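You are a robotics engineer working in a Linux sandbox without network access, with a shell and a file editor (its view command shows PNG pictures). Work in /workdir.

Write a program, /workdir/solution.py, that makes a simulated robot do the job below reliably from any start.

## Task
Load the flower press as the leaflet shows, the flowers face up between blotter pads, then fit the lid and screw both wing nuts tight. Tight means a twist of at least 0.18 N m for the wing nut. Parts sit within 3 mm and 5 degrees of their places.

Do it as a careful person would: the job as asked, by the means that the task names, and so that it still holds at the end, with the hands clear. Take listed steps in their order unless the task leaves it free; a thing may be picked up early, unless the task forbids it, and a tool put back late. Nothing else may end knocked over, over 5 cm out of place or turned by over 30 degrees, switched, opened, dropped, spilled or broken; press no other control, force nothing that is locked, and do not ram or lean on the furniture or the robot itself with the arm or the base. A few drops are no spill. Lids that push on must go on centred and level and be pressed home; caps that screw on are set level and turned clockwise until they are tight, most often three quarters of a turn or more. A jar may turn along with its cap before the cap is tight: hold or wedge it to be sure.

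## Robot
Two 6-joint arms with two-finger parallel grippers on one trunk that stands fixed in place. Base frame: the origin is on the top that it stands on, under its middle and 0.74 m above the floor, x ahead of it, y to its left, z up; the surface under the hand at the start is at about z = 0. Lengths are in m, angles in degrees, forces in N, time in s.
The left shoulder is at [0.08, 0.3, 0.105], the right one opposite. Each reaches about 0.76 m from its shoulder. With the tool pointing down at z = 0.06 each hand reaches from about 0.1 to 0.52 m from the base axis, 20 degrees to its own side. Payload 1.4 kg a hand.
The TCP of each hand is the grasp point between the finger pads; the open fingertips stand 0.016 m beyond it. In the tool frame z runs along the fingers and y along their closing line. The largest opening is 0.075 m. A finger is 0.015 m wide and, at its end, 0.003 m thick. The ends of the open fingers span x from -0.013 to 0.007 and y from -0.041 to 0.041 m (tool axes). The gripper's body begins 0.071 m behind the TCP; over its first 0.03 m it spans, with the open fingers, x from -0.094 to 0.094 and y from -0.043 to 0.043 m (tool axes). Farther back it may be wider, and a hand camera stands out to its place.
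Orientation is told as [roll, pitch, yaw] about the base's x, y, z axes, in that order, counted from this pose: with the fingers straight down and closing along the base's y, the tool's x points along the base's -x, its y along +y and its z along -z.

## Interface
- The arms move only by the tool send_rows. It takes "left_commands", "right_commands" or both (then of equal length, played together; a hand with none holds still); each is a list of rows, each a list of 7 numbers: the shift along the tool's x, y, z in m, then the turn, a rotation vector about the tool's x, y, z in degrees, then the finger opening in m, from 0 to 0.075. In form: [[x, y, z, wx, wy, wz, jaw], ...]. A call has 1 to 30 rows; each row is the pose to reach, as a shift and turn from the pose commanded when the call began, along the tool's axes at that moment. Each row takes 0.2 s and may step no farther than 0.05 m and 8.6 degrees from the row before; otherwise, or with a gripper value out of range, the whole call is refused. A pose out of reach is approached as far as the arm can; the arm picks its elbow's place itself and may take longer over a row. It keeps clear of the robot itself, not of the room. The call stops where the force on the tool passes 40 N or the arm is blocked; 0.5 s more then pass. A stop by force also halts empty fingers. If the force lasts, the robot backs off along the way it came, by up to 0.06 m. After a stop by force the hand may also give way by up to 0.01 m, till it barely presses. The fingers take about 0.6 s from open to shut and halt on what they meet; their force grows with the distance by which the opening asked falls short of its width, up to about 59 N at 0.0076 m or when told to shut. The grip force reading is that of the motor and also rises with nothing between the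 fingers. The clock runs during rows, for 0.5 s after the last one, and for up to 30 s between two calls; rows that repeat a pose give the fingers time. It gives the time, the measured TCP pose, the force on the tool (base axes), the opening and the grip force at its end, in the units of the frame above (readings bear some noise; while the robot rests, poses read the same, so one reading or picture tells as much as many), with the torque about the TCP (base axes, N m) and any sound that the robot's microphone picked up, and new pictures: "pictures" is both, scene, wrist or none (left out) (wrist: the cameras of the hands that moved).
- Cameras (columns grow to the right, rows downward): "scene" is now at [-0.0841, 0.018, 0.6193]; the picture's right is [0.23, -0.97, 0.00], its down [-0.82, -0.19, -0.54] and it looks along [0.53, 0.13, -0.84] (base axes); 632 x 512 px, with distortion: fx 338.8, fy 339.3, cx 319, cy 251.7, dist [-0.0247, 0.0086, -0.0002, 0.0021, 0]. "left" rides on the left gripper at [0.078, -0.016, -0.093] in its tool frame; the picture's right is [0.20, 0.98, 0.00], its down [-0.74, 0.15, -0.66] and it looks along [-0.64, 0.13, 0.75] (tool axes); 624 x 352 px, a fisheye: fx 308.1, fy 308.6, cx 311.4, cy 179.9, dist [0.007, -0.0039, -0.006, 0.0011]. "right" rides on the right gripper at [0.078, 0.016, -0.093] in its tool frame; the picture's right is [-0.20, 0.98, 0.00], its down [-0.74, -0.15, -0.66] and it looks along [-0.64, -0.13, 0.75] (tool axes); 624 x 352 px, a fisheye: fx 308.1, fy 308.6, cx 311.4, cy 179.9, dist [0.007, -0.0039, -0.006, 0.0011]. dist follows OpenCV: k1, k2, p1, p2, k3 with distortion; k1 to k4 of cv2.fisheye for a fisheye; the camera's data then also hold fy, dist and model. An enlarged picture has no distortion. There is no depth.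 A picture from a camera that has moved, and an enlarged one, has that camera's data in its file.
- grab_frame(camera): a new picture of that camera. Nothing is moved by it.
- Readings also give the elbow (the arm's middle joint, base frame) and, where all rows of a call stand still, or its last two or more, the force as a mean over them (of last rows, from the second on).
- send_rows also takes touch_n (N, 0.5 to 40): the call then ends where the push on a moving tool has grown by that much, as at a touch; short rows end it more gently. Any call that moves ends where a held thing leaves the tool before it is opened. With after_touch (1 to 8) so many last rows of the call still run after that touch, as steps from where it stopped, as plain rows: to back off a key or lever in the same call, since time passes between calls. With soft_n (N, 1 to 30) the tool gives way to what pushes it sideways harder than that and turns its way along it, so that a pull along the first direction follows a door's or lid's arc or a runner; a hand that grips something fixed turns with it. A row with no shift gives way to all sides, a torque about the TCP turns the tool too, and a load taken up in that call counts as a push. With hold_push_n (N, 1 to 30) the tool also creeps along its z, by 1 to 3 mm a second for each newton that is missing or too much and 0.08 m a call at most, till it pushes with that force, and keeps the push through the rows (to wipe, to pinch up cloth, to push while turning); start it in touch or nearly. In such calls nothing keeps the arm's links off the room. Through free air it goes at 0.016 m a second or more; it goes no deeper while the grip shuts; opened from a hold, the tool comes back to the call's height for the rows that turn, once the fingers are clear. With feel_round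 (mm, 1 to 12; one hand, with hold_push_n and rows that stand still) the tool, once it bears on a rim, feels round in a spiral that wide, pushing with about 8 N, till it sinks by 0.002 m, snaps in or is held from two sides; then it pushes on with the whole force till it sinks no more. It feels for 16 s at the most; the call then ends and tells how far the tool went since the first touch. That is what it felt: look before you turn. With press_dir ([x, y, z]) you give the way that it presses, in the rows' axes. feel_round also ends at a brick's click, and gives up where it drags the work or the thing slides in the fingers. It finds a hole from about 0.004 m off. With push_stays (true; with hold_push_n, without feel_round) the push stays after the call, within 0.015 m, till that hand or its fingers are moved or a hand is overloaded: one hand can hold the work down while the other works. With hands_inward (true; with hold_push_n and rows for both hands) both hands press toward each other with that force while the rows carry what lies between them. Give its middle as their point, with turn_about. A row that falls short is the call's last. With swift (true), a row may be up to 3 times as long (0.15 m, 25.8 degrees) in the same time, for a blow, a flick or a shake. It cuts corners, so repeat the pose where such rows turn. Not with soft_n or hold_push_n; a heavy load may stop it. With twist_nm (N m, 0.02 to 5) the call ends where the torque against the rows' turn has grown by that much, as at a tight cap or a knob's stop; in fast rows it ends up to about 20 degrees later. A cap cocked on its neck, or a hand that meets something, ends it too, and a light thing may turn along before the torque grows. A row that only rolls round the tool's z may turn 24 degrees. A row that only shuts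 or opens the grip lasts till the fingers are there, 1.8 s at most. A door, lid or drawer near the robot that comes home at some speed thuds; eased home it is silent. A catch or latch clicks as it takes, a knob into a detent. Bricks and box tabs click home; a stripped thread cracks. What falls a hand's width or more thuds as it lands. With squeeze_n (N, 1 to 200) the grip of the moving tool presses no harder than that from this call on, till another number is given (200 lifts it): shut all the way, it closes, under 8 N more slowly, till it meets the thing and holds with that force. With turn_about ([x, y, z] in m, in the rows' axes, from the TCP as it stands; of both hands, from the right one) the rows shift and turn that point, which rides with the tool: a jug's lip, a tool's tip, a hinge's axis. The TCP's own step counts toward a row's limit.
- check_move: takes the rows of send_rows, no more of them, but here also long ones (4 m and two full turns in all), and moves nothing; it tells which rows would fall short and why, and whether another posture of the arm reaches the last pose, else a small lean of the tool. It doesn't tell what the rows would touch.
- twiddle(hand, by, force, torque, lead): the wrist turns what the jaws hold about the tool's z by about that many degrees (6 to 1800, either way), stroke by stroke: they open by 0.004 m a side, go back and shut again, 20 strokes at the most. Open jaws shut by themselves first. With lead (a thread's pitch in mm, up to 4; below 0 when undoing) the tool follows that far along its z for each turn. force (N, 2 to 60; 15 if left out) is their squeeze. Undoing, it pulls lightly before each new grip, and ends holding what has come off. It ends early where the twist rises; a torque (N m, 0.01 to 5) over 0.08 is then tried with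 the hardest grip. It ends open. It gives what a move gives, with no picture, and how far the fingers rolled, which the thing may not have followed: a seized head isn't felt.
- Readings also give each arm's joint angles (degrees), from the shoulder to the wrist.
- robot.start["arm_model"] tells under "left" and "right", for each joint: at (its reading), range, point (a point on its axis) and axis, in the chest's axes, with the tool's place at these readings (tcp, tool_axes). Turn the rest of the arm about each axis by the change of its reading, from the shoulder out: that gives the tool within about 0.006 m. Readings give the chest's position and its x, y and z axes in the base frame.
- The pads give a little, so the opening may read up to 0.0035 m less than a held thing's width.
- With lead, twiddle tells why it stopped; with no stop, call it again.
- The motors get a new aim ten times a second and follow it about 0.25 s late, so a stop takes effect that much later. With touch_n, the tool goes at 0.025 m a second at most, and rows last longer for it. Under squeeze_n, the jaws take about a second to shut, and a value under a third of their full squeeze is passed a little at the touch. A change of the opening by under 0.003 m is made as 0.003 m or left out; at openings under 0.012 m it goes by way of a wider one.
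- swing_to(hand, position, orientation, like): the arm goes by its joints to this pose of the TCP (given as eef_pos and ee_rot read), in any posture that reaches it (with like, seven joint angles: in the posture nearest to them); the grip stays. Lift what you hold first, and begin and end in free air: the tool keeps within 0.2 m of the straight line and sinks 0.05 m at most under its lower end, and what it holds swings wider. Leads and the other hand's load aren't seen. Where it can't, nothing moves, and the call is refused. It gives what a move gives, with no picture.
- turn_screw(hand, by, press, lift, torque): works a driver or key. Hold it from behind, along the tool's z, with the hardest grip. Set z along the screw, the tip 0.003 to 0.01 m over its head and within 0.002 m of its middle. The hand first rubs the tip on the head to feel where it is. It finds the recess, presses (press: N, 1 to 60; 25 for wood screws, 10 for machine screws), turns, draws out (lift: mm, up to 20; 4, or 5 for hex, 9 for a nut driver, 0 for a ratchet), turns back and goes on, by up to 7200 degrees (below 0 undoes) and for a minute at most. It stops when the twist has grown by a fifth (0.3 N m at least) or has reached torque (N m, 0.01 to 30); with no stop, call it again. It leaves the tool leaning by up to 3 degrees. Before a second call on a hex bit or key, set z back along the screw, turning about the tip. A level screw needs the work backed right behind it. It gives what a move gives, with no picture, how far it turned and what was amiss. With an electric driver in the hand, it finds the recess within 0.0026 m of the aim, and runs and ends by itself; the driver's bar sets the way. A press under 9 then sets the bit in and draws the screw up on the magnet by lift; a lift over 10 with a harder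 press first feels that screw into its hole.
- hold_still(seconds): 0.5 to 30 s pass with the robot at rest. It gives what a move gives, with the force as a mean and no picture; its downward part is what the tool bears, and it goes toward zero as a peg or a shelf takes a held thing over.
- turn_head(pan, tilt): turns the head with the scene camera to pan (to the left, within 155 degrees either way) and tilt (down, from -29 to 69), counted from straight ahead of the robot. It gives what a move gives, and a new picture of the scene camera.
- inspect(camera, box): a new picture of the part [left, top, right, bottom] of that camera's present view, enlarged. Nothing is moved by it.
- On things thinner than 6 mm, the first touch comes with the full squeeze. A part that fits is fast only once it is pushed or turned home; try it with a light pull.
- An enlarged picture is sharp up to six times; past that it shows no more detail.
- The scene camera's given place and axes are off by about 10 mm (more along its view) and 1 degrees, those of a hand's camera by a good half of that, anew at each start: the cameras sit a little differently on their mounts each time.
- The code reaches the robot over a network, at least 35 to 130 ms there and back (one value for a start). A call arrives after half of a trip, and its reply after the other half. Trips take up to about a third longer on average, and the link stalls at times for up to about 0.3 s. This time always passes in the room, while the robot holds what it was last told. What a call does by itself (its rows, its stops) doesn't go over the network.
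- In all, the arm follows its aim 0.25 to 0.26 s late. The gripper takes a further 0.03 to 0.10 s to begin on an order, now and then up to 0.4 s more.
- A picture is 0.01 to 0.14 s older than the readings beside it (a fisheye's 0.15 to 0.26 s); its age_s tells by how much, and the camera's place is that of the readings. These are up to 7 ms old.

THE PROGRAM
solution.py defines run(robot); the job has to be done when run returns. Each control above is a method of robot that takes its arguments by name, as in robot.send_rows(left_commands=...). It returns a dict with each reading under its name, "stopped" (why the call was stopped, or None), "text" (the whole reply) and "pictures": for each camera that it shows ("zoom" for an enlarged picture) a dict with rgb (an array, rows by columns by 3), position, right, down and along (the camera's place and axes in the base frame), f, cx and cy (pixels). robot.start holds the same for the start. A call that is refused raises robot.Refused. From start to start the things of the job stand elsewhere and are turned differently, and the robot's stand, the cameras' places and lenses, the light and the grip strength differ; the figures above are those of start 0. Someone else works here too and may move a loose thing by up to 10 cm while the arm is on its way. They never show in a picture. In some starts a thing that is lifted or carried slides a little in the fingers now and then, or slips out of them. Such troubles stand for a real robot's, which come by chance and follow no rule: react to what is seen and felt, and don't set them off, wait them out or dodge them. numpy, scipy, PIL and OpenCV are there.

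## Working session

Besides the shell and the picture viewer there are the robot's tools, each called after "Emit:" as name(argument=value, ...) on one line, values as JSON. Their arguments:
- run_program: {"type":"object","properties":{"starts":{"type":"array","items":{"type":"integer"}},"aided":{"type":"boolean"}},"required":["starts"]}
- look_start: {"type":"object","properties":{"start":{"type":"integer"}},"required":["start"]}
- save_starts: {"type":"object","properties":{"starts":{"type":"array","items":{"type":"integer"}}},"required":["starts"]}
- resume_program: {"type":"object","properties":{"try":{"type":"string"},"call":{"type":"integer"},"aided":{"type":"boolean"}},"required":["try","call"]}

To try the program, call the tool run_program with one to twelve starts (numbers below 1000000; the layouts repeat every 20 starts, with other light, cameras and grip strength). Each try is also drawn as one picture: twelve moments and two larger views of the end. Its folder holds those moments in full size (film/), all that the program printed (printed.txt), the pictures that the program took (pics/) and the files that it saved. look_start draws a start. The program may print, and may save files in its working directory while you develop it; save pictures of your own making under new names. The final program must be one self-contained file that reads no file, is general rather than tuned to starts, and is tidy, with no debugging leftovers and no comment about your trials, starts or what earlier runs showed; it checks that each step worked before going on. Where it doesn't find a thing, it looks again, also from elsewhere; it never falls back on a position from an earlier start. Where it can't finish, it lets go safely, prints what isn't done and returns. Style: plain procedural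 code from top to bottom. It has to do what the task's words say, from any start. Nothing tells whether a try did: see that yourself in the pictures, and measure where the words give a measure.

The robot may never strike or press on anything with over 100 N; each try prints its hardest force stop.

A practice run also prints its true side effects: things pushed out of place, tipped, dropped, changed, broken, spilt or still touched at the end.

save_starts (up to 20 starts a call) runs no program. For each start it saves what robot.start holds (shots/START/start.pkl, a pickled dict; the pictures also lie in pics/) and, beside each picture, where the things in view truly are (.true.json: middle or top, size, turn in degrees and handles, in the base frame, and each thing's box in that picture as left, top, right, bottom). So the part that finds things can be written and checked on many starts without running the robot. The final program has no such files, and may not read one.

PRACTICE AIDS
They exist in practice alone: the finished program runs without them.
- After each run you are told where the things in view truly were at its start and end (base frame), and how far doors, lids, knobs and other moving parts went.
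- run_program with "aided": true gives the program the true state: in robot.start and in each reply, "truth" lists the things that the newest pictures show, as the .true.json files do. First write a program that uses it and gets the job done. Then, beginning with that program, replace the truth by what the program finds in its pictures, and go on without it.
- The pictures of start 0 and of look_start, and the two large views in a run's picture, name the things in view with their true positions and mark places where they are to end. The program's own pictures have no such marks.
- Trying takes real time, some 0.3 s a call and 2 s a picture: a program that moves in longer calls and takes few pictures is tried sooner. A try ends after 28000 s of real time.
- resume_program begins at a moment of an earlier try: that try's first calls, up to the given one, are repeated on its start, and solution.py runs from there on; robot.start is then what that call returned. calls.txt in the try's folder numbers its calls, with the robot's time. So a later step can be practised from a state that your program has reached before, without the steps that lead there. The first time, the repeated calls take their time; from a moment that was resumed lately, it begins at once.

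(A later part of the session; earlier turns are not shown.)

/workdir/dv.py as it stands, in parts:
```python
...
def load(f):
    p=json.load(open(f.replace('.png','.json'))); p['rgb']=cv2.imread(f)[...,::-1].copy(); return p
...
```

```bash
cd /workdir && ls runs | tail -14; for s in 0 6 7; do echo == $s; grep -n -E "width|MISHAP|flower |!!|laid" runs/029_start$s/dbg.txt | cut -c1-150 | awk '{printf "%s\n",$0}' | grep -E "width|MISHAP|!!" | head -42 | cut -d: -f2- | tr '\n' ';' | sed 's/[0-9]*s\]/]/g'; echo; done; cat runs/029_start0/printed.txt | tail -5; ls runs/029_start0
```

```text
027_start0
028_start0
029_start0
029_start1
029_start12
029_start16
029_start17
029_start18
029_start2
029_start4
029_start5
029_start6
029_start7
029_start9
== 0
[51 ] width 0.0555 20.6;[82 ] width 0.0334 1.5;[93 ] width 0.0319 1.1;[105 ] width 0.0296 4.9;[122 ] width 0.0315 2.6;[137 ] width 0.0277 2.6;[153 ] width 0.0551 20.3;[176 ] width 0.0323 1.1;[190 ] width 0.0319 1.1;[201 ] width 0.0315 3.5;[218 ] width 0.0327 2.1;[229 ] width 0.035 1.1;[245 ] width 0.0555 21.6;[270 ] width 0.03 4.9;[281 ] width 0.0331 2.4;[300 ] width 0.0353 1.5;[301 ] !! call 301 send_rows stopped in row 4 (right hand): the held thing left the tool; the commanded pose is now the measured one [];[301 ] MISHAP stopped in row 4 (right hand): the held thing left the tool; the commanded pose is now the measured one;[316 ] width 0.0315 2.9;[328 ] width 0.0353 0.9;[329 ] !! call 329 send_rows stopped in row 4 (left hand): the held thing left the tool; the commanded pose is now the measured one [];[329 ] MISHAP stopped in row 4 (left hand): the held thing left the tool; the commanded pose is now the measured one;[347 ] width 0.0315 3.3;[371 ] width 0.0312 5.3;[382 ] width 0.0312 11.4;[399 ] width 0.0555 21.2;[428 ]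 width 0.0578 22.7;[456 ] width 0.0137;[470 ] width 0.0137;[477 ] width 0.0137;[485 ] width 0.0137;[493 ] width 0.0137;[501 ] width 0.0137;[509 ] width 0.0137;[517 ] width 0.0137;[525 ] width 0.0137;[541 ] width 0.0137;[558 ] width 0.0137;[566 ] width 0.0137;[572 ] width 0.0137;[580 ] width 0.0137;[590 ] width 0.0137;
== 6
[46 ] width 0.0553 22.6;[72 ] width 0.0325 1.8;[82 ] width 0.0315 3.2;[95 ] width 0.0333 3.3;[109 ] width 0.0325 0.1;[123 ] width 0.0333 2.0;[136 ] width 0.0318 3.1;[149 ] MISHAP the hand has landed on something;[156 ] width 0.0343 1.4;[177 ] width 0.0549 22.4;[204 ] width 0.0301 4.5;[219 ] width 0.0308 3.6;[240 ] width 0.0308 3.6;[254 ] width 0.0343 1.7;[268 ] width 0.0553 22.4;[295 ] width 0.0325 1.1;[296 ] !! call 296 send_rows stopped in row 5 (left hand): the held thing left the tool; the commanded pose is now the measured one [];[296 ] MISHAP stopped in row 5 (left hand): the held thing left the tool; the commanded pose is now the measured one;[310 ] width 0.0304 16.1;[325 ] width 0.0318 13.7;[326 ] !! call 326 send_rows stopped in row 4 (left hand): the held thing left the tool; the commanded pose is now the measured one [];[326 ] MISHAP stopped in row 4 (left hand): the held thing left the tool; the commanded pose is now the measured one;[349 ] width 0.0304 5.0;[368 ] width 0.0318 2.9;[380 ] width 0.0308 3.9;[395 ] width 0.0311 2.3;[413 ] width 0.0553 23.5;[443 ] width 0.0574 25.9;[467 ] width 0.0136;[467 ] MISHAP the left hand cannot reach [0.407 0.061 0.115];[485 ] width 0.0136;[523 ] width 0.0136;[530 ] width 0.0136;[535 ] width 0.0136;[536 ] !! call 536 send_rows stopped in row 4 (left hand): the torque grew by the amount asked; the commanded pose is now the measured one [];[541 ] width 0.0136;[542 ] !! call 542 send_rows stopped in row 3 (left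 hand): the torque grew by the amount asked; the commanded pose is now the measured one [];[547 ] width 0.0136;[552 ] width 0.0136;[553 ] !! call 553 send_rows stopped in row 4 (left hand): the torque grew by the amount asked; the commanded pose is now the measured one [];[558 ] width 0.0136;[559 ] !! call 559 send_rows stopped in row 3 (left hand): the torque grew by the amount asked; the commanded pose is now the measured one [];
== 7
[51 ] width 0.0553 22.2;[69 ] width 0.0347 1.6;[87 ] width 0.0326 2.1;[98 ] width 0.0313 6.1;[116 ] width 0.0328 1.2;[129 ] width 0.0304 11.2;[147 ] width 0.0553 23.0;[172 ] width 0.033 2.5;[190 ] width 0.0321 3.1;[201 ] width 0.0343 1.9;[214 ] width 0.0328 2.9;[227 ] width 0.0296 7.3;[238 ] width 0.0553 22.1;[264 ] width 0.033 3.3;[281 ] width 0.0303 16.1;[300 ] width 0.0325 2.8;[304 ] MISHAP the hand has landed on something;[308 ] !! call 308 send_rows None [('right hand out of reach, approached as far as the arm can', "row 1 (row 1: the arm can't take that pose ;[315 ] width 0.0303 0.6;[316 ] !! call 316 send_rows stopped in row 4 (left hand): the held thing left the tool; the commanded pose is now the measured one [];[316 ] MISHAP stopped in row 4 (left hand): the held thing left the tool; the commanded pose is now the measured one;[334 ] width 0.0284 15.3;[347 ] width 0.0553 22.7;[398 ] width 0.0576 24.7;[462 ] width 0.0138;[489 ] MISHAP the hand would not come to its place;[504 ] MISHAP the nut is not where it was;[515 ] width 0.0138;[538 ] width 0.0138;[546 ] width 0.0138;[554 ] width 0.0138;[562 ] width 0.0138;[572 ] width 0.0138;[580 ] width 0.0138;[588 ] width 0.0138;[596 ] width 0.0138;[606 ] width 0.0138;[623 ] MISHAP the nut is not where it was;[631 ] MISHAP the nut is not where it was;[639 ] MISHAP the nut is not where it was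;[647 ] MISHAP the nut is not where it was;[657 ] MISHAP the nut is not where it was;
The press is loaded and both wing nuts are tight.
calls.txt
ck_cal.pkl
ck_lid63.pkl
ck_nut_530.pkl
ck_nut_631.pkl
ck_nut_646.pkl
ck_nut_660.pkl
ck_nut_674.pkl
ck_nut_688.pkl
ck_nut_702.pkl
ck_nut_716.pkl
ck_nut_730.pkl
ck_nut_756.pkl
ck_nut_802.pkl
ck_nut_832.pkl
ck_nut_897.pkl
ck_pad21.pkl
ck_pad36.pkl
ck_pad51.pkl
ck_pad6.pkl
ck_pink_394.pkl
ck_purple_241.pkl
ck_yellow_149.pkl
dbg.txt
film
film.png
lags.pkl
log.pkl
pics
printed.txt
solution.py
views
```

```bash
cd /workdir && cat tmp/pinches.py; python3 - <<'E'
import pickle
L=pickle.load(open('runs/029_start6/log.pkl','rb'))
for n,name,kw,r in L:
    if n in (310,):
        print(n,name,kw,{k:v for k,v in r.items() if k!='truth'})
keys=set()
for n,name,kw,r in L:
    tr=r.get('truth')
    if tr:
        tr=tr['things'] if isinstance(tr,dict) else tr
        for t in tr:
            if 'head' in t['name']: keys|=set(t)
print(keys)
E
```

```text
import sys,pickle,glob
for run in sys.argv[1:]:
    log=pickle.load(open('runs/'+run+'/log.pkl','rb')); print(run)
    for i,(n,name,kw,r) in enumerate(log):
        if kw.get('squeeze_n') is not None and kw['squeeze_n']<10:
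            a='left' if 'left_commands' in kw else 'right'
            nx=[(x[3][a+'_width'],x[3][a+'_grasp_force']) for x in log[i+1:i+5] if x[1]=='send_rows'][:3]
            print(' ',n,a[0],'dt %.1f'%(r['time']-log[i-1][3]['time']),'pitch',round(r[a+'_ee_rot'][1]),'from',log[i-1][3][a+'_width'],log[i-1][3][a+'_grasp_force'],'->',r[a+'_width'],r[a+'_grasp_force'],nx)
310 send_rows {'right_commands': [[0.0, 0.0, 0.0, 0.0, 0.0, 0.0, 0.0], [0.0, 0.0, 0.0, 0.0, 0.0, 0.0, 0.0]], 'squeeze_n': 2} {'stopped': None, 'time': 740.9, 'left_eef_pos': [0.1489, 0.5003, 0.13], 'left_ee_rot': [2.0, 2.8, 34.3], 'left_contact_force': [0.6, 1.8, 0.6], 'left_mean force': [0.48, 1.36, 0.05], 'left_wrist_torque': [-0.01, 0.0, -0.04], 'left_width': 0.0745, 'left_grasp_force': 0.0, 'left_joint angles': [-59.0, -1.7, 0.0, 105.7, 77.6, 93.0, -24.7], 'left_elbow': [0.066, 0.31, 0.3691], 'right_eef_pos': [0.4396, -0.0384, 0.0315], 'right_ee_rot': [-0.9, 0.6, 113.8], 'right_contact_force': [-3.7, -3.9, -0.7], 'right_mean force': [-3.48, -3.25, -0.61], 'right_wrist_torque': [0.02, 0.0, 0.02], 'right_width': 0.0304, 'right_grasp_force': 16.1, 'right_joint angles': [40.1, 48.0, 0.0, 58.1, 73.2, 90.9, -73.7], 'right_elbow': [0.225, -0.1609, 0.2818], "right joints allow a turn about the tool's z of": [200.0, -40.0], 'chest position': [-0.0, -0.0001, 0.105], 'chest axes': [[1.0, 0.0, 0.0], [0.0, 1.0, 0.0], [0.0, 0.0, 1.0]], 'head pan, tilt': [19.4, 59.1]}
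{'tilt', 'centre', 'foot_top_z', 'yaw', 'size', 'name'}
```

```bash
cd /workdir && python3 - <<'E'
import pickle,glob
for f in sorted(glob.glob('runs/029_start*/log.pkl')):
    L=pickle.load(open(f,'rb'))
    out=[]
    for i,(n,name,kw,r) in enumerate(L):
        if kw.get('squeeze_n')==2:
            a='left' if 'left_commands' in kw else 'right'
            seq=[(r[a+'_width'],r[a+'_grasp_force'])]
            for m,nm,k2,r2 in L[i+1:i+12]:
                if nm=='send_rows' and a+'_commands' in k2 and k2[a+'_commands'][-1][6]>0: break
                if nm=='send_rows': seq.append((r2[a+'_width'],r2[a+'_grasp_force']))
            dt=r['time']-L[i-1][3]['time']
            if max(s[1] for s in seq)>6.5: print(f[5:16],n,a[0],'dt %.1f'%dt,' '.join('%.1f/%.1f'%(w*1000,g) for w,g in seq))
E
```

```text
029_start0/ 137 l dt 3.0 27.7/2.6 25.8/5.8 25.8/6.7 25.8/6.2 25.8/6.6 25.8/5.8 25.8/6.7 25.8/7.0
029_start0/ 176 l dt 2.3 32.3/1.1 29.3/6.1 29.3/6.4 29.3/6.7
029_start0/ 300 r dt 2.2 35.3/1.5 18.6/0.1 0.0/45.4 0.0/45.5 0.0/45.2 0.0/45.4
029_start0/ 382 l dt 2.8 31.2/11.4 29.3/6.3 29.3/5.8 29.3/6.1 29.3/5.6 29.3/5.9 29.3/6.6 29.3/6.4
029_start1/ 122 l dt 2.3 34.9/9.1 30.7/4.1 30.7/4.3 30.7/3.8
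029_start17 271 l dt 2.9 30.4/8.0 29.9/5.1 29.9/4.8 29.9/4.9
029_start18 182 l dt 2.6 33.0/9.0 30.6/4.4 30.6/4.5 30.6/4.9 30.6/4.3 30.6/4.5
029_start18 333 l dt 2.9 30.2/5.6 16.3/0.0 0.0/26.8 0.0/26.3
029_start2/ 139 r dt 2.3 28.1/0.0 0.0/20.4
029_start4/ 265 l dt 2.2 31.7/3.7 14.0/0.1 0.0/7.3 0.0/7.4 0.0/7.5 0.0/6.7 0.0/7.4
029_start5/ 314 r dt 2.2 33.8/1.5 17.0/0.1 0.0/10.7 0.0/11.0 0.0/11.1
029_start6/ 295 l dt 2.2 32.5/1.1 0.0/35.2
029_start6/ 310 r dt 2.6 30.4/16.1 27.3/6.3 27.3/6.0 27.3/6.0 27.3/6.3
029_start6/ 325 l dt 2.7 31.8/13.7 10.9/0.0 0.0/9.4 0.0/9.5 0.0/9.5 0.0/9.4 0.0/9.3 0.0/9.5 0.0/9.3
029_start7/ 129 l dt 2.7 30.4/11.2 28.2/5.5 28.2/5.6 28.2/5.6 28.2/6.0 28.2/5.7
029_start7/ 227 l dt 2.8 29.6/7.3 29.4/5.6 29.4/5.9
029_start7/ 281 l dt 3.2 30.3/16.1 29.1/5.2 29.1/5.3 29.1/5.6 29.1/5.3 29.1/5.6 29.1/5.3 29.1/5.9
029_start7/ 315 l dt 2.8 30.3/0.6 0.0/38.1
029_start7/ 334 l dt 3.2 28.4/15.3 27.5/5.4 27.5/6.4 27.5/5.8
029_start9/ 72 l dt 2.7 30.4/3.7 13.4/0.1 0.0/19.8 0.0/19.2
029_start9/ 163 r dt 4.2 0.0/9.7
```

```bash
cd /workdir && cat > tmp/pin2.py <<'E'
import pickle,glob,numpy as np
rows=[]
for f in sorted(glob.glob('runs/0*/log.pkl')):
    try: L=pickle.load(open(f,'rb'))
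    except Exception: continue
    for i,(n,name,kw,r) in enumerate(L):
        if kw.get('squeeze_n') is not None and kw['squeeze_n']<10 and i>0:
            a='left' if 'left_commands' in kw else 'right'
            seq=[(r[a+'_width'],r[a+'_grasp_force'])]
            for m,nm,k2,r2 in L[i+1:i+12]:
                if nm=='send_rows' and a+'_commands' in k2 and k2[a+'_commands'][-1][6]>0: break
                if nm=='send_rows': seq.append((r2[a+'_width'],r2[a+'_grasp_force']))
            prev=[x for x in L[:i] if 'time' in x[3] and a+'_width' in x[3]][-1][3]
            rows.append((f.split('/')[1],n,a,kw['squeeze_n'],kw[a+'_commands'][-1][6],len(kw[a+'_commands']),r['time']-prev['time'],prev[a+'_width'],seq))
pickle.dump(rows,open('tmp/pin.pkl','wb'))
import collections
for key,c in sorted(collections.Counter((r[3],r[4]>0,r[5]) for r in rows).items()):
    R=[r for r in rows if (r[3],r[4]>0,r[5])==key]
    f0=np.array([r[8][0][1] for r in R]); w1=np.array([r[8][min(1,len(r[8])-1)][0] for r in R])*1000; dt=np.array([r[6] for r in R])
    ok=w1>22
    print(key,c,'F0>8:',(f0>8).sum(),'w1 pct',np.percentile(w1[ok],[0,5,25,50,75,100]).round(1) if ok.any() else '','dt',np.percentile(dt,[0,25,50,75,100]).round(1),'from',sorted(set(round(r[7],3) for r in R)))
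E
python3 tmp/pin2.py; python3 - <<'E'
import json
t=json.load(open('/workdir/shots/0/pics/000_scene.true.json')) if False else None
import glob
f=glob.glob('/workdir/shots/0/**/*scene*.true.json',recursive=True)[0]
t=json.load(open(f)); t=t['things'] if isinstance(t,dict) else t
print([x['name'] for x in t])
E
```

```text
['press base', 'blotter pad', 'yellow chrysanthemum head', 'yellow chrysanthemum head', 'yellow chrysanthemum head', 'blotter pad', 'purple aster head', 'purple aster head', 'purple aster head', 'blotter pad', 'pink daisy head', 'pink daisy head', 'pink daisy head', 'blotter pad', 'press lid', 'wing nut']Traceback (most recent call last):
  File "/workdir/tmp/pin2.py", line 7, in <module>
    if kw.get('squeeze_n') is not None and kw['squeeze_n']<10 and i>0:
       ^^^^^^
AttributeError: 'numpy.ndarray' object has no attribute 'get'
```

```bash
cd /workdir && sed -i 's/^    for i,(n,name,kw,r) in enumerate(L):/    if not L or len(L[0])!=4 or not isinstance(L[0][2],dict): continue\n    for i,(n,name,kw,r) in enumerate(L):/' tmp/pin2.py && python3 tmp/pin2.py
```

```text
(2, False, 2) 195 F0>8: 9 w1 pct [25.8 29.3 30.8 31.7 32.6 35.2] dt [1.9 2.2 2.3 2.7 4.2] from [0.052, 0.053, 0.054, 0.055, 0.056]
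(3, False, 1) 1 F0>8: 0 w1 pct  dt [3.8 3.8 3.8 3.8 3.8] from [0.054]
(3, False, 2) 159 F0>8: 11 w1 pct [24.3 29.6 30.4 31.5 31.8 33.1] dt [1.8 2.  2.2 2.3 5.8] from [0.05, 0.051, 0.052, 0.053, 0.054, 0.055]
(3, True, 1) 15 F0>8: 2 w1 pct [31.2 31.4 31.9 33.1 37.1 54. ] dt [0.9 1.4 1.4 2.1 2.2] from [0.0, 0.032, 0.033, 0.035, 0.037, 0.041, 0.054]
```

```bash
cd /workdir && python3 - <<'E'
import pickle,glob,numpy as np
for f in sorted(glob.glob('runs/0*/log.pkl')):
    try: L=pickle.load(open(f,'rb'))
    except Exception: continue
    if not L or len(L[0])!=4 or not isinstance(L[0][2],dict): continue
    hits=[]
    for i,(n,name,kw,r) in enumerate(L):
        for a in('left','right'):
            c=kw.get(a+'_commands')
            if c and all(abs(v)<1e-9 for v in c[-1][:6]) and 0.024<c[-1][6]<0.044 and i:
                hits.append('%d%s ask %.1f x%d sq %s dt %.1f: %.1f/%.1f'%(n,a[0],c[-1][6]*1000,len(c),kw.get('squeeze_n'),r['time']-L[i-1][3]['time'],r[a+'_width']*1000,r[a+'_grasp_force']))
    if len(hits)>3: print(f); print('\n'.join(hits[:45]))
E
python3 - <<'E'
import pickle,numpy as np
rows=pickle.load(open('/workdir/tmp/pin.pkl','rb'))
R=[r for r in rows if r[4]==0 and len(r[8])>1 and r[8][1][0]>0.022]
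for sq in (2,3):
    print('squeeze',sq)
    for lo,hi in((0,2.05),(2.05,2.35),(2.35,2.65),(2.65,2.95),(2.95,9)):
        S=[r for r in R if r[3]==sq and lo<=r[6]<hi]
        if S: print(' dt',lo,hi,len(S),'w0',np.percentile([r[8][0][0]*1000 for r in S],[0,25,50,75,100]).round(1),'w1',np.percentile([r[8][1][0]*1000 for r in S],[0,25,50,75,100]).round(1),'f1',np.percentile([r[8][1][1] for r in S],[0,50,100]).round(1))
E
```

```text
squeeze 2
 dt 0 2.05 20 w0 [31.5 32.4 33.1 33.3 34.3] w1 [31.3 32.4 33.  33.3 34.3] f1 [0.6 2.2 4.5]
 dt 2.05 2.35 86 w0 [30.8 31.9 32.5 33.  35.2] w1 [29.3 31.7 32.4 32.8 35.2] f1 [1.  2.5 6.1]
 dt 2.35 2.65 17 w0 [30.4 31.  31.7 32.5 33.4] w1 [27.3 30.7 31.2 32.5 33.4] f1 [1.4 3.3 6.3]
 dt 2.65 2.95 48 w0 [29.2 30.1 30.8 31.2 32.8] w1 [28.1 29.9 30.7 31.  32.5] f1 [2.2 3.9 6.3]
 dt 2.95 9 4 w0 [27.7 28.2 29.4 30.3 30.4] w1 [25.8 27.1 28.3 29.4 30.4] f1 [4.4 5.3 5.8]
squeeze 3
 dt 0 2.05 47 w0 [30.8 31.7 31.8 32.5 34.4] w1 [29.3 31.1 31.7 31.8 32.9] f1 [1.9 3.1 6.4]
 dt 2.05 2.35 79 w0 [30.1 31.  31.5 31.8 33.1] w1 [27.4 30.8 31.5 31.8 33.1] f1 [2.  3.4 6.5]
 dt 2.35 2.65 10 w0 [29.7 30.  30.4 31.  31.5] w1 [24.3 30.  30.1 30.7 31.3] f1 [3.4 4.6 7.6]
 dt 2.65 2.95 6 w0 [29.4 30.4 30.4 30.7 31.8] w1 [29.4 30.2 30.4 30.7 31.5] f1 [2.9 5.  5.8]
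 dt 2.95 9 4 w0 [25.8 28.5 29.5 29.7 29.9] w1 [25.8 27.7 29.  29.7 29.9] f1 [4.8 6.4 7.5]Traceback (most recent call last):
  File "<stdin>", line 11, in <module>
KeyError: 'time'
```

```bash
cd /workdir && python3 - <<'E'
import pickle,glob,numpy as np
for f in sorted(glob.glob('runs/0*/log.pkl')):
    try: L=pickle.load(open(f,'rb'))
    except Exception: continue
    if not L or len(L[0])!=4 or not isinstance(L[0][2],dict): continue
    hits=[];t=0
    for i,(n,name,kw,r) in enumerate(L):
        for a in('left','right'):
            c=kw.get(a+'_commands')
            if c and all(abs(v)<1e-9 for v in c[-1][:6]) and 0.024<c[-1][6]<0.044 and i:
                hits.append('%d%s ask %.1f x%d sq %s dt %.1f: %.1f/%.1f'%(n,a[0],c[-1][6]*1000,len(c),kw.get('squeeze_n'),r['time']-t,r[a+'_width']*1000,r[a+'_grasp_force']))
        t=r.get('time',t)
    if len(hits)>3: print(f); print('\n'.join(hits[:45]))
E
```

```text
runs/025_start0/log.pkl
46l ask 31.5 x1 sq 200 dt 1.1: 31.9/0.1
48l ask 31.5 x1 sq 3 dt 2.1: 31.9/0.1
56l ask 31.5 x1 sq 3 dt 2.2: 31.5/11.5
57l ask 31.5 x1 sq None dt 0.6: 30.4/4.2
59l ask 31.5 x1 sq 3 dt 2.1: 33.1/10.6
60l ask 31.5 x1 sq None dt 0.5: 30.8/3.9
62l ask 31.5 x1 sq 3 dt 2.2: 31.9/6.7
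63l ask 31.5 x1 sq None dt 0.5: 31.5/4.0
65l ask 31.5 x1 sq 3 dt 2.1: 32.3/4.6
66l ask 31.5 x1 sq None dt 0.8: 31.9/3.3
68l ask 41.0 x1 sq 3 dt 1.4: 41.0/0.1
69l ask 37.8 x1 sq 3 dt 0.9: 37.2/0.1
70l ask 34.6 x1 sq 3 dt 1.4: 34.6/2.6
71l ask 31.4 x1 sq 3 dt 1.4: 31.9/1.7
73l ask 41.0 x1 sq 3 dt 1.5: 40.7/0.1
74l ask 37.8 x1 sq 3 dt 1.4: 36.9/0.0
75l ask 34.6 x1 sq 3 dt 1.4: 33.1/0.7
76l ask 31.4 x1 sq 3 dt 1.5: 31.2/0.0
85l ask 40.8 x1 sq 20 dt 1.6: 42.2/0.0
86l ask 37.6 x1 sq 20 dt 1.1: 39.1/0.1
87l ask 34.4 x1 sq 20 dt 0.9: 33.8/1.9
88l ask 31.2 x1 sq 20 dt 1.1: 31.5/3.6
89l ask 28.0 x1 sq 20 dt 0.9: 28.9/9.2
100r ask 38.8 x1 sq 20 dt 1.5: 39.1/0.1
101r ask 35.6 x1 sq 20 dt 1.4: 35.3/1.0
102r ask 32.4 x1 sq 20 dt 1.0: 32.7/2.5
103r ask 29.2 x1 sq 20 dt 1.1: 29.6/5.3
104r ask 26.0 x1 sq 20 dt 1.1: 27.0/8.6
116r ask 42.3 x1 sq 20 dt 1.2: 42.2/0.1
117r ask 39.1 x1 sq 20 dt 1.4: 39.1/0.1
118r ask 35.9 x1 sq 20 dt 1.4: 36.9/0.1
119r ask 32.7 x1 sq 20 dt 1.1: 33.1/2.2
120r ask 29.5 x1 sq 20 dt 1.2: 27.4/8.6
136l ask 41.1 x1 sq 20 dt 1.4: 41.0/0.0
137l ask 37.9 x1 sq 20 dt 0.8: 38.0/0.1
138l ask 34.7 x1 sq 20 dt 1.1: 33.4/2.1
139l ask 31.5 x1 sq 20 dt 1.1: 29.6/7.0
```

```bash
cd /workdir && cat runs/025_start0/solution.py | head -70; cut -c1-220 runs/025_start0/dbg.txt | grep -v -E "glide|see |survey" | head -80; ls runs | grep -E "^02[4-8]"
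```

```text
import sys; sys.path.insert(0,'/workdir')
from devrun import *
def sj(arm,o,**k):
    t=job.robot.last['time']; set_jaw(arm,o,**k); r=arm.reply
    dbg('   jaw',o,k,'dt %.1f'%(r['time']-t),arm.width,r[arm.name+'_grasp_force'])
def one(arm,o,**k):
    t=job.robot.last['time']; r=job.robot.send_rows(**{arm.name+'_commands':[[0.]*6+[o]]},**k); take_reading(arm,r); arm.jaw=o
    dbg('   one',o,k,'dt %.1f'%(r['time']-t),arm.width,r[arm.name+'_grasp_force'])
def main(R):
    restore(R,'/workdir/runs/024_start0/ck_cal.pkl')
    a=job.left
    for o,s in ((0.054,200),(0.0315,200),(0.054,200),(0.0315,3),(0.054,3),(0.0,3),(0.054,3)): one(a,o,squeeze_n=s)
    for k,(colour,final) in enumerate((('yellow',None),('purple',0.028),('pink',0.026),('purple',0.0295),('yellow',0.0315))):
        try:
            survey(scene_view)
            f=min((t for t in job.things if t.kind==colour and not failures_at(t.p)),key=lambda t:apart(t.p,(0.25,0.1)))
            g=[flower_grip(arm,f,pose(p=f.p-FLOWER_MIDDLE)) for arm in job.arms]
            arm=min(filter(None,g),key=lambda g:g.cost).arm
            park(job.right if arm is job.left else job.left)
            fit,grip=look_at_flower(arm,f); approach(arm,grip,0.0014,0.014)
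            dbg('FLOWER',colour,f.p,final,[(t['name'],t['centre']) for t in R.truth or [] if apart(t['centre'],f.p)<0.015])
            job.failures.append((f.p,'x'))
            if final is None:
                for rep in range(4):
                    one(arm,0.0315,squeeze_n=3); one(arm,0.0315); sj(arm,0.054)
                for rep in range(2):
                    for o in (0.041,0.0378,0.0346,0.0314): one(arm,o,squeeze_n=3)
                    sj(arm,0.054)
            else:
                for o in final+0.0032*np.arange(4,-1,-1): one(arm,float(round(o,4)),squeeze_n=20)
                move(arm,[raised(tool(arm),0.02)],0.008); dbg('   lifted',arm.width,arm.reply[arm.name+'_grasp_force'])
                move(arm,[raised(tool(arm),-0.019)],0.008)
                sj(arm,0.054)
            back_off(arm); park(arm)
        except (Mishap,Trouble) as e: dbg('FAIL',e); [back_off(x) for x in job.arms]
def run(robot): guarded(robot,main)
[45 96s]    one 0.054 {'squeeze_n': 200} dt 1.1 0.054 0.2
[46 96s]    one 0.0315 {'squeeze_n': 200} dt 1.1 0.0319 0.1
[47 97s]    one 0.054 {'squeeze_n': 200} dt 1.0 0.054 0.1
[48 98s]    one 0.0315 {'squeeze_n': 3} dt 2.1 0.0319 0.1
[49 99s]    one 0.054 {'squeeze_n': 3} dt 1.1 0.054 0.0
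[50 101s]    one 0.0 {'squeeze_n': 3} dt 3.8 0.0 0.0
[51 102s]    one 0.054 {'squeeze_n': 3} dt 1.3 0.054 0.0
[55 112s] FLOWER yellow [ 0.2199 -0.0254  0.0125] None [('yellow chrysanthemum head', [0.218, -0.026, 0.013])]
[56 114s]    one 0.0315 {'squeeze_n': 3} dt 2.2 0.0315 11.5
[57 114s] !! call 57 send_rows stopped in row 1 (left hand): the held thing left the tool; the commanded pose is now the measured one []
[57 114s]    one 0.0315 {} dt 0.6 0.0304 4.2
[58 116s]    jaw 0.054 {} dt 1.2 0.0543 0.0
[59 118s]    one 0.0315 {'squeeze_n': 3} dt 2.1 0.0331 10.6
[60 119s] !! call 60 send_rows stopped in row 1 (left hand): the held thing left the tool; the commanded pose is now the measured one []
[60 119s]    one 0.0315 {} dt 0.5 0.0308 3.9
[61 121s]    jaw 0.054 {} dt 1.3 0.0536 0.0
[62 123s]    one 0.0315 {'squeeze_n': 3} dt 2.2 0.0319 6.7
[63 123s] !! call 63 send_rows stopped in row 1 (left hand): the held thing left the tool; the commanded pose is now the measured one []
[63 123s]    one 0.0315 {} dt 0.5 0.0315 4.0
[64 125s]    jaw 0.054 {} dt 1.3 0.0543 0.1
[65 127s]    one 0.0315 {'squeeze_n': 3} dt 2.1 0.0323 4.6
[66 128s]    one 0.0315 {} dt 0.8 0.0319 3.3
[67 130s]    jaw 0.054 {} dt 1.3 0.054 0.2
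[68 131s]    one 0.041 {'squeeze_n': 3} dt 1.4 0.041 0.1
[69 132s]    one 0.0378 {'squeeze_n': 3} dt 0.9 0.0372 0.1
[70 134s]    one 0.0346 {'squeeze_n': 3} dt 1.4 0.0346 2.6
[71 136s]    one 0.0314 {'squeeze_n': 3} dt 1.4 0.0319 1.7
[72 138s]    jaw 0.054 {} dt 1.2 0.054 0.1
[73 139s]    one 0.041 {'squeeze_n': 3} dt 1.5 0.0407 0.1
[74 140s]    one 0.0378 {'squeeze_n': 3} dt 1.4 0.0369 0.0
[75 142s]    one 0.0346 {'squeeze_n': 3} dt 1.4 0.0331 0.7
[76 144s]    one 0.0314 {'squeeze_n': 3} dt 1.5 0.0312 0.0
[77 146s]    jaw 0.054 {} dt 1.3 0.0543 0.0
[84 165s] FLOWER purple [ 0.336  -0.0254  0.0125] 0.028 [('purple aster head', [0.335, -0.025, 0.013])]
[85 166s]    one 0.0408 {'squeeze_n': 20} dt 1.6 0.0422 0.0
[86 167s]    one 0.0376 {'squeeze_n': 20} dt 1.1 0.0391 0.1
[87 168s]    one 0.0344 {'squeeze_n': 20} dt 0.9 0.0338 1.9
[88 169s]    one 0.0312 {'squeeze_n': 20} dt 1.1 0.0315 3.6
[89 171s]    one 0.028 {'squeeze_n': 20} dt 0.9 0.0289 9.2
[90 173s]    lifted 0.0289 8.8
[92 178s]    jaw 0.054 {} dt 1.3 0.054 0.1
[99 209s] FLOWER pink [ 0.3218 -0.1176  0.0125] 0.026 [('pink daisy head', [0.322, -0.117, 0.013])]
[100 210s]    one 0.0388 {'squeeze_n': 20} dt 1.5 0.0391 0.1
[101 211s]    one 0.0356 {'squeeze_n': 20} dt 1.4 0.0353 1.0
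[102 212s]    one 0.0324 {'squeeze_n': 20} dt 1.0 0.0327 2.5
[103 212s]    one 0.0292 {'squeeze_n': 20} dt 1.1 0.0296 5.3
[104 213s]    one 0.026 {'squeeze_n': 20} dt 1.1 0.027 8.6
[105 215s]    lifted 0.0274 9.1
[107 220s]    jaw 0.054 {} dt 1.2 0.0543 0.1
[115 287s] FLOWER purple [ 0.4791 -0.1546  0.0125] 0.0295 [('purple aster head', [0.478, -0.151, 0.013])]
[116 288s]    one 0.0423 {'squeeze_n': 20} dt 1.2 0.0422 0.1
[117 289s]    one 0.0391 {'squeeze_n': 20} dt 1.4 0.0391 0.1
[118 291s]    one 0.0359 {'squeeze_n': 20} dt 1.4 0.0369 0.1
[119 292s]    one 0.0327 {'squeeze_n': 20} dt 1.1 0.0331 2.2
[120 294s] !! call 120 send_rows stopped in row 1 (right hand): the held thing left the tool; the commanded pose is now the measured one []
[120 294s]    one 0.0295 {'squeeze_n': 20} dt 1.2 0.0274 8.6
[121 297s]    lifted 0.0289 0.0
[123 302s]    jaw 0.054 {} dt 1.3 0.054 0.1
[134 329s] FLOWER yellow [0.1495 0.0073 0.0135] 0.0315 [('yellow chrysanthemum head', [0.149, 0.006, 0.011])]
[135 330s]    one 0.0443 {'squeeze_n': 20} dt 1.1 0.0441 0.1
[136 331s]    one 0.0411 {'squeeze_n': 20} dt 1.4 0.041 0.0
[137 332s]    one 0.0379 {'squeeze_n': 20} dt 0.8 0.038 0.1
[138 333s] !! call 138 send_rows stopped in row 1 (left hand): the held thing left the tool; the commanded pose is now the measured one []
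[138 333s]    one 0.0347 {'squeeze_n': 20} dt 1.1 0.0334 2.1
[139 334s]    one 0.0315 {'squeeze_n': 20} dt 1.1 0.0296 7.0
[140 337s]    lifted 0.0327 0.1
[142 345s]    jaw 0.054 {} dt 2.1 0.0536 0.0
[144 349s] !! call 144 send_rows None [('left hand out of reach, approached as far as the arm can', "row 9 (row 9: the arm would meet the robot's body; short by 0.029 m and 2.0 degrees)")]
[144 349s] FAIL the left hand fell short
[145 350s] end cpu 7.725221954
024_start0
024_start11
024_start6
025_start0
026_start0
027_start0
028_start0
```

```bash
cd /workdir && python3 - <<'E'
import pickle,collections
for s in (0,6,7):
    L=pickle.load(open('runs/029_start%d/log.pkl'%s,'rb'))
    seen=collections.OrderedDict()
    for n,name,kw,r in L:
        tr=r.get('truth')
        if tr:
            tr=tr['things'] if isinstance(tr,dict) else tr
            for t in tr:
                if 'head' in t['name'] and not t['tilt']: seen.setdefault((t['name'],tuple(t['size'])),n)
    print(s,seen)
    ks=set()
    for n,name,kw,r in L: ks|=set(r)
    print([k for k in ks if not k.startswith(('left_','right_'))])
E
grep -v -E "glide" runs/029_start6/dbg.txt | awk -F'[][ ]' '$2>=140 && $2<=157' | cut -c1-200;  grep -v -E "glide" runs/029_start6/dbg.txt | awk -F'[][ ]' '$2>=288 && $2<=352' | cut -c1-200
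```

```text
0 OrderedDict({('yellow chrysanthemum head', (0.038, 0.038, 0.009)): 1, ('purple aster head', (0.038, 0.038, 0.009)): 1, ('pink daisy head', (0.038, 0.038, 0.009)): 1})
["right joints allow a turn about the tool's z of", '3.12 times; it has an f, cx and cy of its own', '4.94 times; it has an f, cx and cy of its own', '3.34 times; it has an f, cx and cy of its own', '3.11 times; it has an f, cx and cy of its own', 'stopped in row 3 (left hand)', '2.12 times; it has an f, cx and cy of its own', '2.83 times; it has an f, cx and cy of its own', '3.38 times; it has an f, cx and cy of its own', '5.34 times; it has an f, cx and cy of its own', '2.39 times; it has an f, cx and cy of its own', '2.63 times; it has an f, cx and cy of its own', '1.94 times; it has an f, cx and cy of its own', '3.32 times; it has an f, cx and cy of its own', '4.64 times; it has an f, cx and cy of its own', '2.69 times; it has an f, cx and cy of its own', '4.26 times; it has an f, cx and cy of its own', '2.96 times; it has an f, cx and cy of its own', '3.01 times; it has an f, cx and cy of its own', '2.36 times; it has an f, cx and cy of its own', 'stopped in row 10 (left hand)', '1.44 times; it has an f, cx and cy of its own', 'stopped in row 4 (left hand)', 'chest position', '1.64 times; it has an f, cx and cy of its own', '1.67 times; it has an f, cx and cy of its own', '2.79 times; it has an f, cx and cy of its own', '1.61 times; it has an f, cx and cy of its own', '2.00 times; it has an f, cx and cy of its own', '2.62 times; it has an f, cx and cy of its own', '2.90 times; it has an f, cx and cy of its own', "left joints allow a turn about the tool's z of", 'stopped in row 7 (left hand)', '2.85 times; it has an f, cx and cy of its own', '1.58 times; it has an f, cx and cy of its own',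 'truth', '2.67 times; it has an f, cx and cy of its own', '2.75 times; it has an f, cx and cy of its own', '1.56 times; it has an f, cx and cy of its own', '2.31 times; it has an f, cx and cy of its own', '1.65 times; it has an f, cx and cy of its own', '2.87 times; it has an f, cx and cy of its own', '3.18 times; it has an f, cx and cy of its own', '3.35 times; it has an f, cx and cy of its own', '2.82 times; it has an f, cx and cy of its own', '2.81 times; it has an f, cx and cy of its own', 'stopped in row 9 (left hand)', 'stopped in row 4 (right hand)', '3.07 times; it has an f, cx and cy of its own', '3.16 times; it has an f, cx and cy of its own', 'head pan, tilt', '2.38 times; it has an f, cx and cy of its own', '1.42 times; it has an f, cx and cy of its own', '1.66 times; it has an f, cx and cy of its own', '2.72 times; it has an f, cx and cy of its own', '2.37 times; it has an f, cx and cy of its own', '3.06 times; it has an f, cx and cy of its own', '1.41 times; it has an f, cx and cy of its own', '3.17 times; it has an f, cx and cy of its own', '2.07 times; it has an f, cx and cy of its own', 'chest axes', '4.58 times; it has an f, cx and cy of its own', '1.45 times; it has an f, cx and cy of its own', '3.10 times; it has an f, cx and cy of its own', '2.43 times; it has an f, cx and cy of its own', '1.57 times; it has an f, cx and cy of its own', '3.03 times; it has an f, cx and cy of its own', '5.29 times; it has an f, cx and cy of its own', '1.96 times; it has an f, cx and cy of its own', '3.30 times; it has an f, cx and cy of its own', '5.28 times; it has an f, cx and cy of its own', '4.61 times; it has an f, cx and cy of its own', '2.10 times; it has an f, cx and cy of its own', '5.39 times; it has an f, cx and cy of its own', '2.30 times; it has an f, cx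 and cy of its own', '3.92 times; it has an f, cx and cy of its own', '1.34 times; it has an f, cx and cy of its own', '2.73 times; it has an f, cx and cy of its own', '2.86 times; it has an f, cx and cy of its own', '3.08 times; it has an f, cx and cy of its own', '2.40 times; it has an f, cx and cy of its own', '2.55 times; it has an f, cx and cy of its own', '2.70 times; it has an f, cx and cy of its own', '1.91 times; it has an f, cx and cy of its own', '3.15 times; it has an f, cx and cy of its own', '5.12 times; it has an f, cx and cy of its own', '3.13 times; it has an f, cx and cy of its own', '1.05 times; it has an f, cx and cy of its own', '2.05 times; it has an f, cx and cy of its own', '2.01 times; it has an f, cx and cy of its own', '2.04 times; it has an f, cx and cy of its own', '2.71 times; it has an f, cx and cy of its own', '2.35 times; it has an f, cx and cy of its own', '4.29 times; it has an f, cx and cy of its own', '3.28 times; it has an f, cx and cy of its own', 'stopped', '2.65 times; it has an f, cx and cy of its own', '4.74 times; it has an f, cx and cy of its own', '1.03 times; it has an f, cx and cy of its own', '2.32 times; it has an f, cx and cy of its own', '3.05 times; it has an f, cx and cy of its own', '3.09 times; it has an f, cx and cy of its own', '2.41 times; it has an f, cx and cy of its own', '3.14 times; it has an f, cx and cy of its own', '3.29 times; it has an f, cx and cy of its own', 'time', '2.91 times; it has an f, cx and cy of its own']
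6 OrderedDict({('yellow chrysanthemum head', (0.038, 0.038, 0.009)): 1, ('purple aster head', (0.038, 0.038, 0.009)): 1, ('pink daisy head', (0.038, 0.038, 0.009)): 1})
["right joints allow a turn about the tool's z of", '3.12 times; it has an f, cx and cy of its own', '2.91 times; it has an f, cx and cy of its own', '3.00 times; it has an f, cx and cy of its own', '3.24 times; it has an f, cx and cy of its own', '1.32 times; it has an f, cx and cy of its own', '3.11 times; it has an f, cx and cy of its own', 'stopped in row 3 (left hand)', '3.22 times; it has an f, cx and cy of its own', '5.25 times; it has an f, cx and cy of its own', '1.92 times; it has an f, cx and cy of its own', '2.39 times; it has an f, cx and cy of its own', '2.63 times; it has an f, cx and cy of its own', '2.69 times; it has an f, cx and cy of its own', '5.03 times; it has an f, cx and cy of its own', '2.36 times; it has an f, cx and cy of its own', '3.19 times; it has an f, cx and cy of its own', 'stopped in row 4 (left hand)', 'chest position', '2.06 times; it has an f, cx and cy of its own', '1.67 times; it has an f, cx and cy of its own', '3.59 times; it has an f, cx and cy of its own', '1.61 times; it has an f, cx and cy of its own', '1.59 times; it has an f, cx and cy of its own', '2.90 times; it has an f, cx and cy of its own', "left joints allow a turn about the tool's z of", '2.08 times; it has an f, cx and cy of its own', 'truth', '5.01 times; it has an f, cx and cy of its own', '1.56 times; it has an f, cx and cy of its own', '1.31 times; it has an f, cx and cy of its own', '2.87 times; it has an f, cx and cy of its own', '3.18 times; it has an f, cx and cy of its own', '1.93 times; it has an f, cx and cy of its own', '2.64 times; it has an f, cx and cy of its own', '4.40 times; it has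 an f, cx and cy of its own', '3.16 times; it has an f, cx and cy of its own', 'head pan, tilt', '2.37 times; it has an f, cx and cy of its own', '2.58 times; it has an f, cx and cy of its own', '3.17 times; it has an f, cx and cy of its own', 'chest axes', '3.10 times; it has an f, cx and cy of its own', '1.10 times; it has an f, cx and cy of its own', '1.87 times; it has an f, cx and cy of its own', '2.43 times; it has an f, cx and cy of its own', '3.83 times; it has an f, cx and cy of its own', '2.09 times; it has an f, cx and cy of its own', '2.89 times; it has an f, cx and cy of its own', 'stopped in row 5 (left hand)', '2.30 times; it has an f, cx and cy of its own', '1.37 times; it has an f, cx and cy of its own', '3.23 times; it has an f, cx and cy of its own', '5.38 times; it has an f, cx and cy of its own', '1.34 times; it has an f, cx and cy of its own', '5.07 times; it has an f, cx and cy of its own', '4.72 times; it has an f, cx and cy of its own', '1.08 times; it has an f, cx and cy of its own', '2.47 times; it has an f, cx and cy of its own', '1.69 times; it has an f, cx and cy of its own', '3.20 times; it has an f, cx and cy of its own', '4.71 times; it has an f, cx and cy of its own', '1.91 times; it has an f, cx and cy of its own', '1.33 times; it has an f, cx and cy of its own', '3.15 times; it has an f, cx and cy of its own', '3.25 times; it has an f, cx and cy of its own', '3.13 times; it has an f, cx and cy of its own', '1.86 times; it has an f, cx and cy of its own', '2.68 times; it has an f, cx and cy of its own', '2.05 times; it has an f, cx and cy of its own', '1.62 times; it has an f, cx and cy of its own', '2.61 times; it has an f, cx and cy of its own', '2.04 times; it has an f, cx and cy of its own', '1.39 times; it has an f, cx and cy of its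 own', '2.35 times; it has an f, cx and cy of its own', '2.34 times; it has an f, cx and cy of its own', '1.60 times; it has an f, cx and cy of its own', 'stopped', '1.84 times; it has an f, cx and cy of its own', '3.21 times; it has an f, cx and cy of its own', '3.09 times; it has an f, cx and cy of its own', '3.14 times; it has an f, cx and cy of its own', 'time', '2.85 times; it has an f, cx and cy of its own', '2.45 times; it has an f, cx and cy of its own']
7 OrderedDict({('yellow chrysanthemum head', (0.038, 0.038, 0.009)): 1, ('purple aster head', (0.038, 0.038, 0.009)): 1, ('pink daisy head', (0.038, 0.038, 0.009)): 1})
["right joints allow a turn about the tool's z of", '6.36 times; it has an f, cx and cy of its own', '1.98 times; it has an f, cx and cy of its own', '2.14 times; it has an f, cx and cy of its own', '2.97 times; it has an f, cx and cy of its own', '1.32 times; it has an f, cx and cy of its own', '2.48 times; it has an f, cx and cy of its own', '3.22 times; it has an f, cx and cy of its own', '2.12 times; it has an f, cx and cy of its own', '0.52 times; it has an f, cx and cy of its own', '7.01 times; it has an f, cx and cy of its own', '2.59 times; it has an f, cx and cy of its own', '7.33 times; it has an f, cx and cy of its own', '2.96 times; it has an f, cx and cy of its own', '4.20 times; it has an f, cx and cy of its own', 'stopped in row 4 (left hand)', '4.37 times; it has an f, cx and cy of its own', '6.48 times; it has an f, cx and cy of its own', '7.22 times; it has an f, cx and cy of its own', 'chest position', '1.53 times; it has an f, cx and cy of its own', '1.67 times; it has an f, cx and cy of its own', '1.52 times; it has an f, cx and cy of its own', '3.02 times; it has an f, cx and cy of its own', '7.09 times; it has an f, cx and cy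 of its own', '2.00 times; it has an f, cx and cy of its own', "left joints allow a turn about the tool's z of", '1.74 times; it has an f, cx and cy of its own', '3.93 times; it has an f, cx and cy of its own', 'truth', '1.54 times; it has an f, cx and cy of its own', '2.92 times; it has an f, cx and cy of its own', '6.62 times; it has an f, cx and cy of its own', '5.30 times; it has an f, cx and cy of its own', '1.49 times; it has an f, cx and cy of its own', '1.65 times; it has an f, cx and cy of its own', '2.93 times; it has an f, cx and cy of its own', 'right hand out of reach, approached as far as the arm can', '3.40 times; it has an f, cx and cy of its own', '0.67 times; it has an f, cx and cy of its own', '3.45 times; it has an f, cx and cy of its own', '2.64 times; it has an f, cx and cy of its own', '4.36 times; it has an f, cx and cy of its own', '7.43 times; it has an f, cx and cy of its own', '3.07 times; it has an f, cx and cy of its own', '3.27 times; it has an f, cx and cy of its own', '5.36 times; it has an f, cx and cy of its own', '3.41 times; it has an f, cx and cy of its own', 'head pan, tilt', '1.73 times; it has an f, cx and cy of its own', '1.66 times; it has an f, cx and cy of its own', '1.68 times; it has an f, cx and cy of its own', '1.75 times; it has an f, cx and cy of its own', '2.56 times; it has an f, cx and cy of its own', '2.58 times; it has an f, cx and cy of its own', '2.94 times; it has an f, cx and cy of its own', 'chest axes', '2.15 times; it has an f, cx and cy of its own', '2.98 times; it has an f, cx and cy of its own', '1.76 times; it has an f, cx and cy of its own', '4.45 times; it has an f, cx and cy of its own', '5.05 times; it has an f, cx and cy of its own', '5.53 times; it has an f, cx and cy of its own', '1.51 times; it has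 an f, cx and cy of its own', '5.14 times; it has an f, cx and cy of its own', '2.54 times; it has an f, cx and cy of its own', '2.74 times; it has an f, cx and cy of its own', '1.95 times; it has an f, cx and cy of its own', '5.97 times; it has an f, cx and cy of its own', '3.96 times; it has an f, cx and cy of its own', '2.47 times; it has an f, cx and cy of its own', '1.69 times; it has an f, cx and cy of its own', '1.70 times; it has an f, cx and cy of its own', '3.25 times; it has an f, cx and cy of its own', '2.02 times; it has an f, cx and cy of its own', '2.03 times; it has an f, cx and cy of its own', '0.61 times; it has an f, cx and cy of its own', '2.95 times; it has an f, cx and cy of its own', '7.31 times; it has an f, cx and cy of its own', '2.61 times; it has an f, cx and cy of its own', '6.09 times; it has an f, cx and cy of its own', '4.67 times; it has an f, cx and cy of its own', '0.53 times; it has an f, cx and cy of its own', '5.04 times; it has an f, cx and cy of its own', '3.33 times; it has an f, cx and cy of its own', '3.28 times; it has an f, cx and cy of its own', 'stopped', '2.65 times; it has an f, cx and cy of its own', '0.47 times; it has an f, cx and cy of its own', '0.60 times; it has an f, cx and cy of its own', '5.43 times; it has an f, cx and cy of its own', '3.14 times; it has an f, cx and cy of its own', 'time', '1.72 times; it has an f, cx and cy of its own', '2.91 times; it has an f, cx and cy of its own']
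[145 378s] press 0.96 101 [0.79 0.88 0.04 0.13 0.05 0.77]
[145 378s] pad 0.97 91 [ 0.56 -0.76  0.47  0.04 -0.01 -0.16]
[145 378s]   laid 0.95 0.92 False True [48.31  0.59] tilt 2
[145 379s]   laid 0.96 1.00 False True [ 1.69 -1.63] tilt 3
[145 379s]   laid 0.97 0.97 False True [-47.96   1.12] tilt 1
[145 379s] flower yellow [0.378  0.1368 0.0339] 1.00 left [0.2] 11
[147 383s] see yellow 0.98 0.98 False True [0.32 1.33 0.05] [378.29 138.17  29.49] tilt 3
[149 389s] MISHAP the hand has landed on something
[152 394s] press 0.92 92 [ 0.05 -0.28  0.12  0.06 -0.04 -0.  ]
[152 394s] pad 0.97 91 [ 0.5  -0.77  0.59 -0.02 -0.06 -0.19]
[152 394s]   laid 0.95 0.92 False True [48.91  0.44] tilt 3
[152 394s]   laid 0.97 0.94 False True [-47.94   1.09] tilt 2
[152 394s]   laid 0.96 1.00 False True [ 1.64 -1.74] tilt 3
[152 395s] flower yellow [0.3779 0.1366 0.0341] 1.00 left [0.8] 11
[154 401s] see yellow 0.98 0.98 False True [-0.14  1.79  0.01] [377.72 138.35  29.57] tilt 0
[156 405s] width 0.0343 1.4
[156 405s] low way 0
[289 732s] press 1.00 63 [ 0.06 -0.05  0.12  0.   -0.07  0.06]
[289 732s] pad 0.99 176 [ 1.33 -0.87  0.25 -0.07  0.24 -0.12]
[290 733s] flower pink [0.224 0.024 0.013] 1.00 left [0.0, 0.8] 7
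[292 737s] see pink 0.98 0.74 False True [-0.05 -0.89 -0.64] [223.95  23.11   7.86] tilt 4
[295 743s] width 0.0325 1.1
[295 743s] low way 0
[296 746s] !! call 296 send_rows stopped in row 5 (left hand): the held thing left the tool; the commanded pose is now the measured one []
[296 746s] MISHAP stopped in row 5 (left hand): the held thing left the tool; the commanded pose is now the measured one
[301 751s] press 0.98 61 [ 0.35  0.8   0.31  0.06 -0.12  0.19]
[301 751s] pad 0.99 176 [ 1.38 -0.87  0.49 -0.01  0.27 -0.21]
[302 753s] flower pink [ 0.442 -0.044  0.013] 1.00 right [1.5, 0.9] 7
[306 783s] see pink 0.97 0.84 False True [ 1.49 -2.75  0.49] [443.49 -46.75   8.99] tilt 3
[310 791s] width 0.0304 16.1
[310 791s] pass to [0.2856 0.0038 0.008 ] lean -0
[310 791s] low way 0
[312 798s] in hand 0.97 0.81 False True [-0.15  0.72  0.18 -0.71  1.54  0.  ]
[320 812s] flower pink [0.286 0.006 0.013] 1.00 left [0.0, 0.8] 7
[322 817s] see pink 0.97 0.90 False True [ 0.92 -2.37 -3.66] [286.92   3.63   4.84] tilt 5
[325 824s] width 0.0318 13.7
[325 824s] low way 0
[326 826s] !! call 326 send_rows stopped in row 4 (left hand): the held thing left the tool; the commanded pose is now the measured one []
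[326 826s] MISHAP stopped in row 4 (left hand): the held thing left the tool; the commanded pose is now the measured one
[338 848s] press 1.00 62 [-0.14  0.64  0.08  0.01 -0.06 -0.04]
[338 848s] pad 0.98 175 [ 1.35 -0.87  0.24 -0.03  0.3  -0.09]
[341 853s] flower pink [0.226 0.016 0.013] 1.00 left [0.5, 0.8] 7
[344 861s] see pink 0.97 0.86 False True [ 2.31  0.19 -0.41] [228.31  16.19   8.09] tilt 1
[349 870s] width 0.0304 5.0
[349 870s] low way 0
[351 876s] in hand 0.98 0.97 False True [-0.26  1.06 -0.32 -0.57  0.72  0.  ]
```

```bash
cd /workdir && cat tmp/rv.py | head -30; python3 tmp/rv.py 029_start6 292 306 312 322 344 351 2>&1 | tail -3
```

```text
import sys; sys.path.insert(0,"/workdir")
from devrun import *
run=sys.argv[1]; ims=[]
for c in sys.argv[2:]:
    g=sorted(glob.glob('runs/%s/views/%04d_*.pkl'%(run,int(c))))[0]
    v,kw=getview(g); im=canvas(v,mask=False); s=400/max(im.shape[:2]); im=cv2.resize(im,None,fx=s,fy=s,interpolation=cv2.INTER_AREA)
    im=np.clip(im*1.25,0,255).astype(np.uint8); cv2.putText(im,c,(5,20),0,.6,(255,255,255),2); ims.append(im)
wr('tmp/a.png',tile(ims,4))
```

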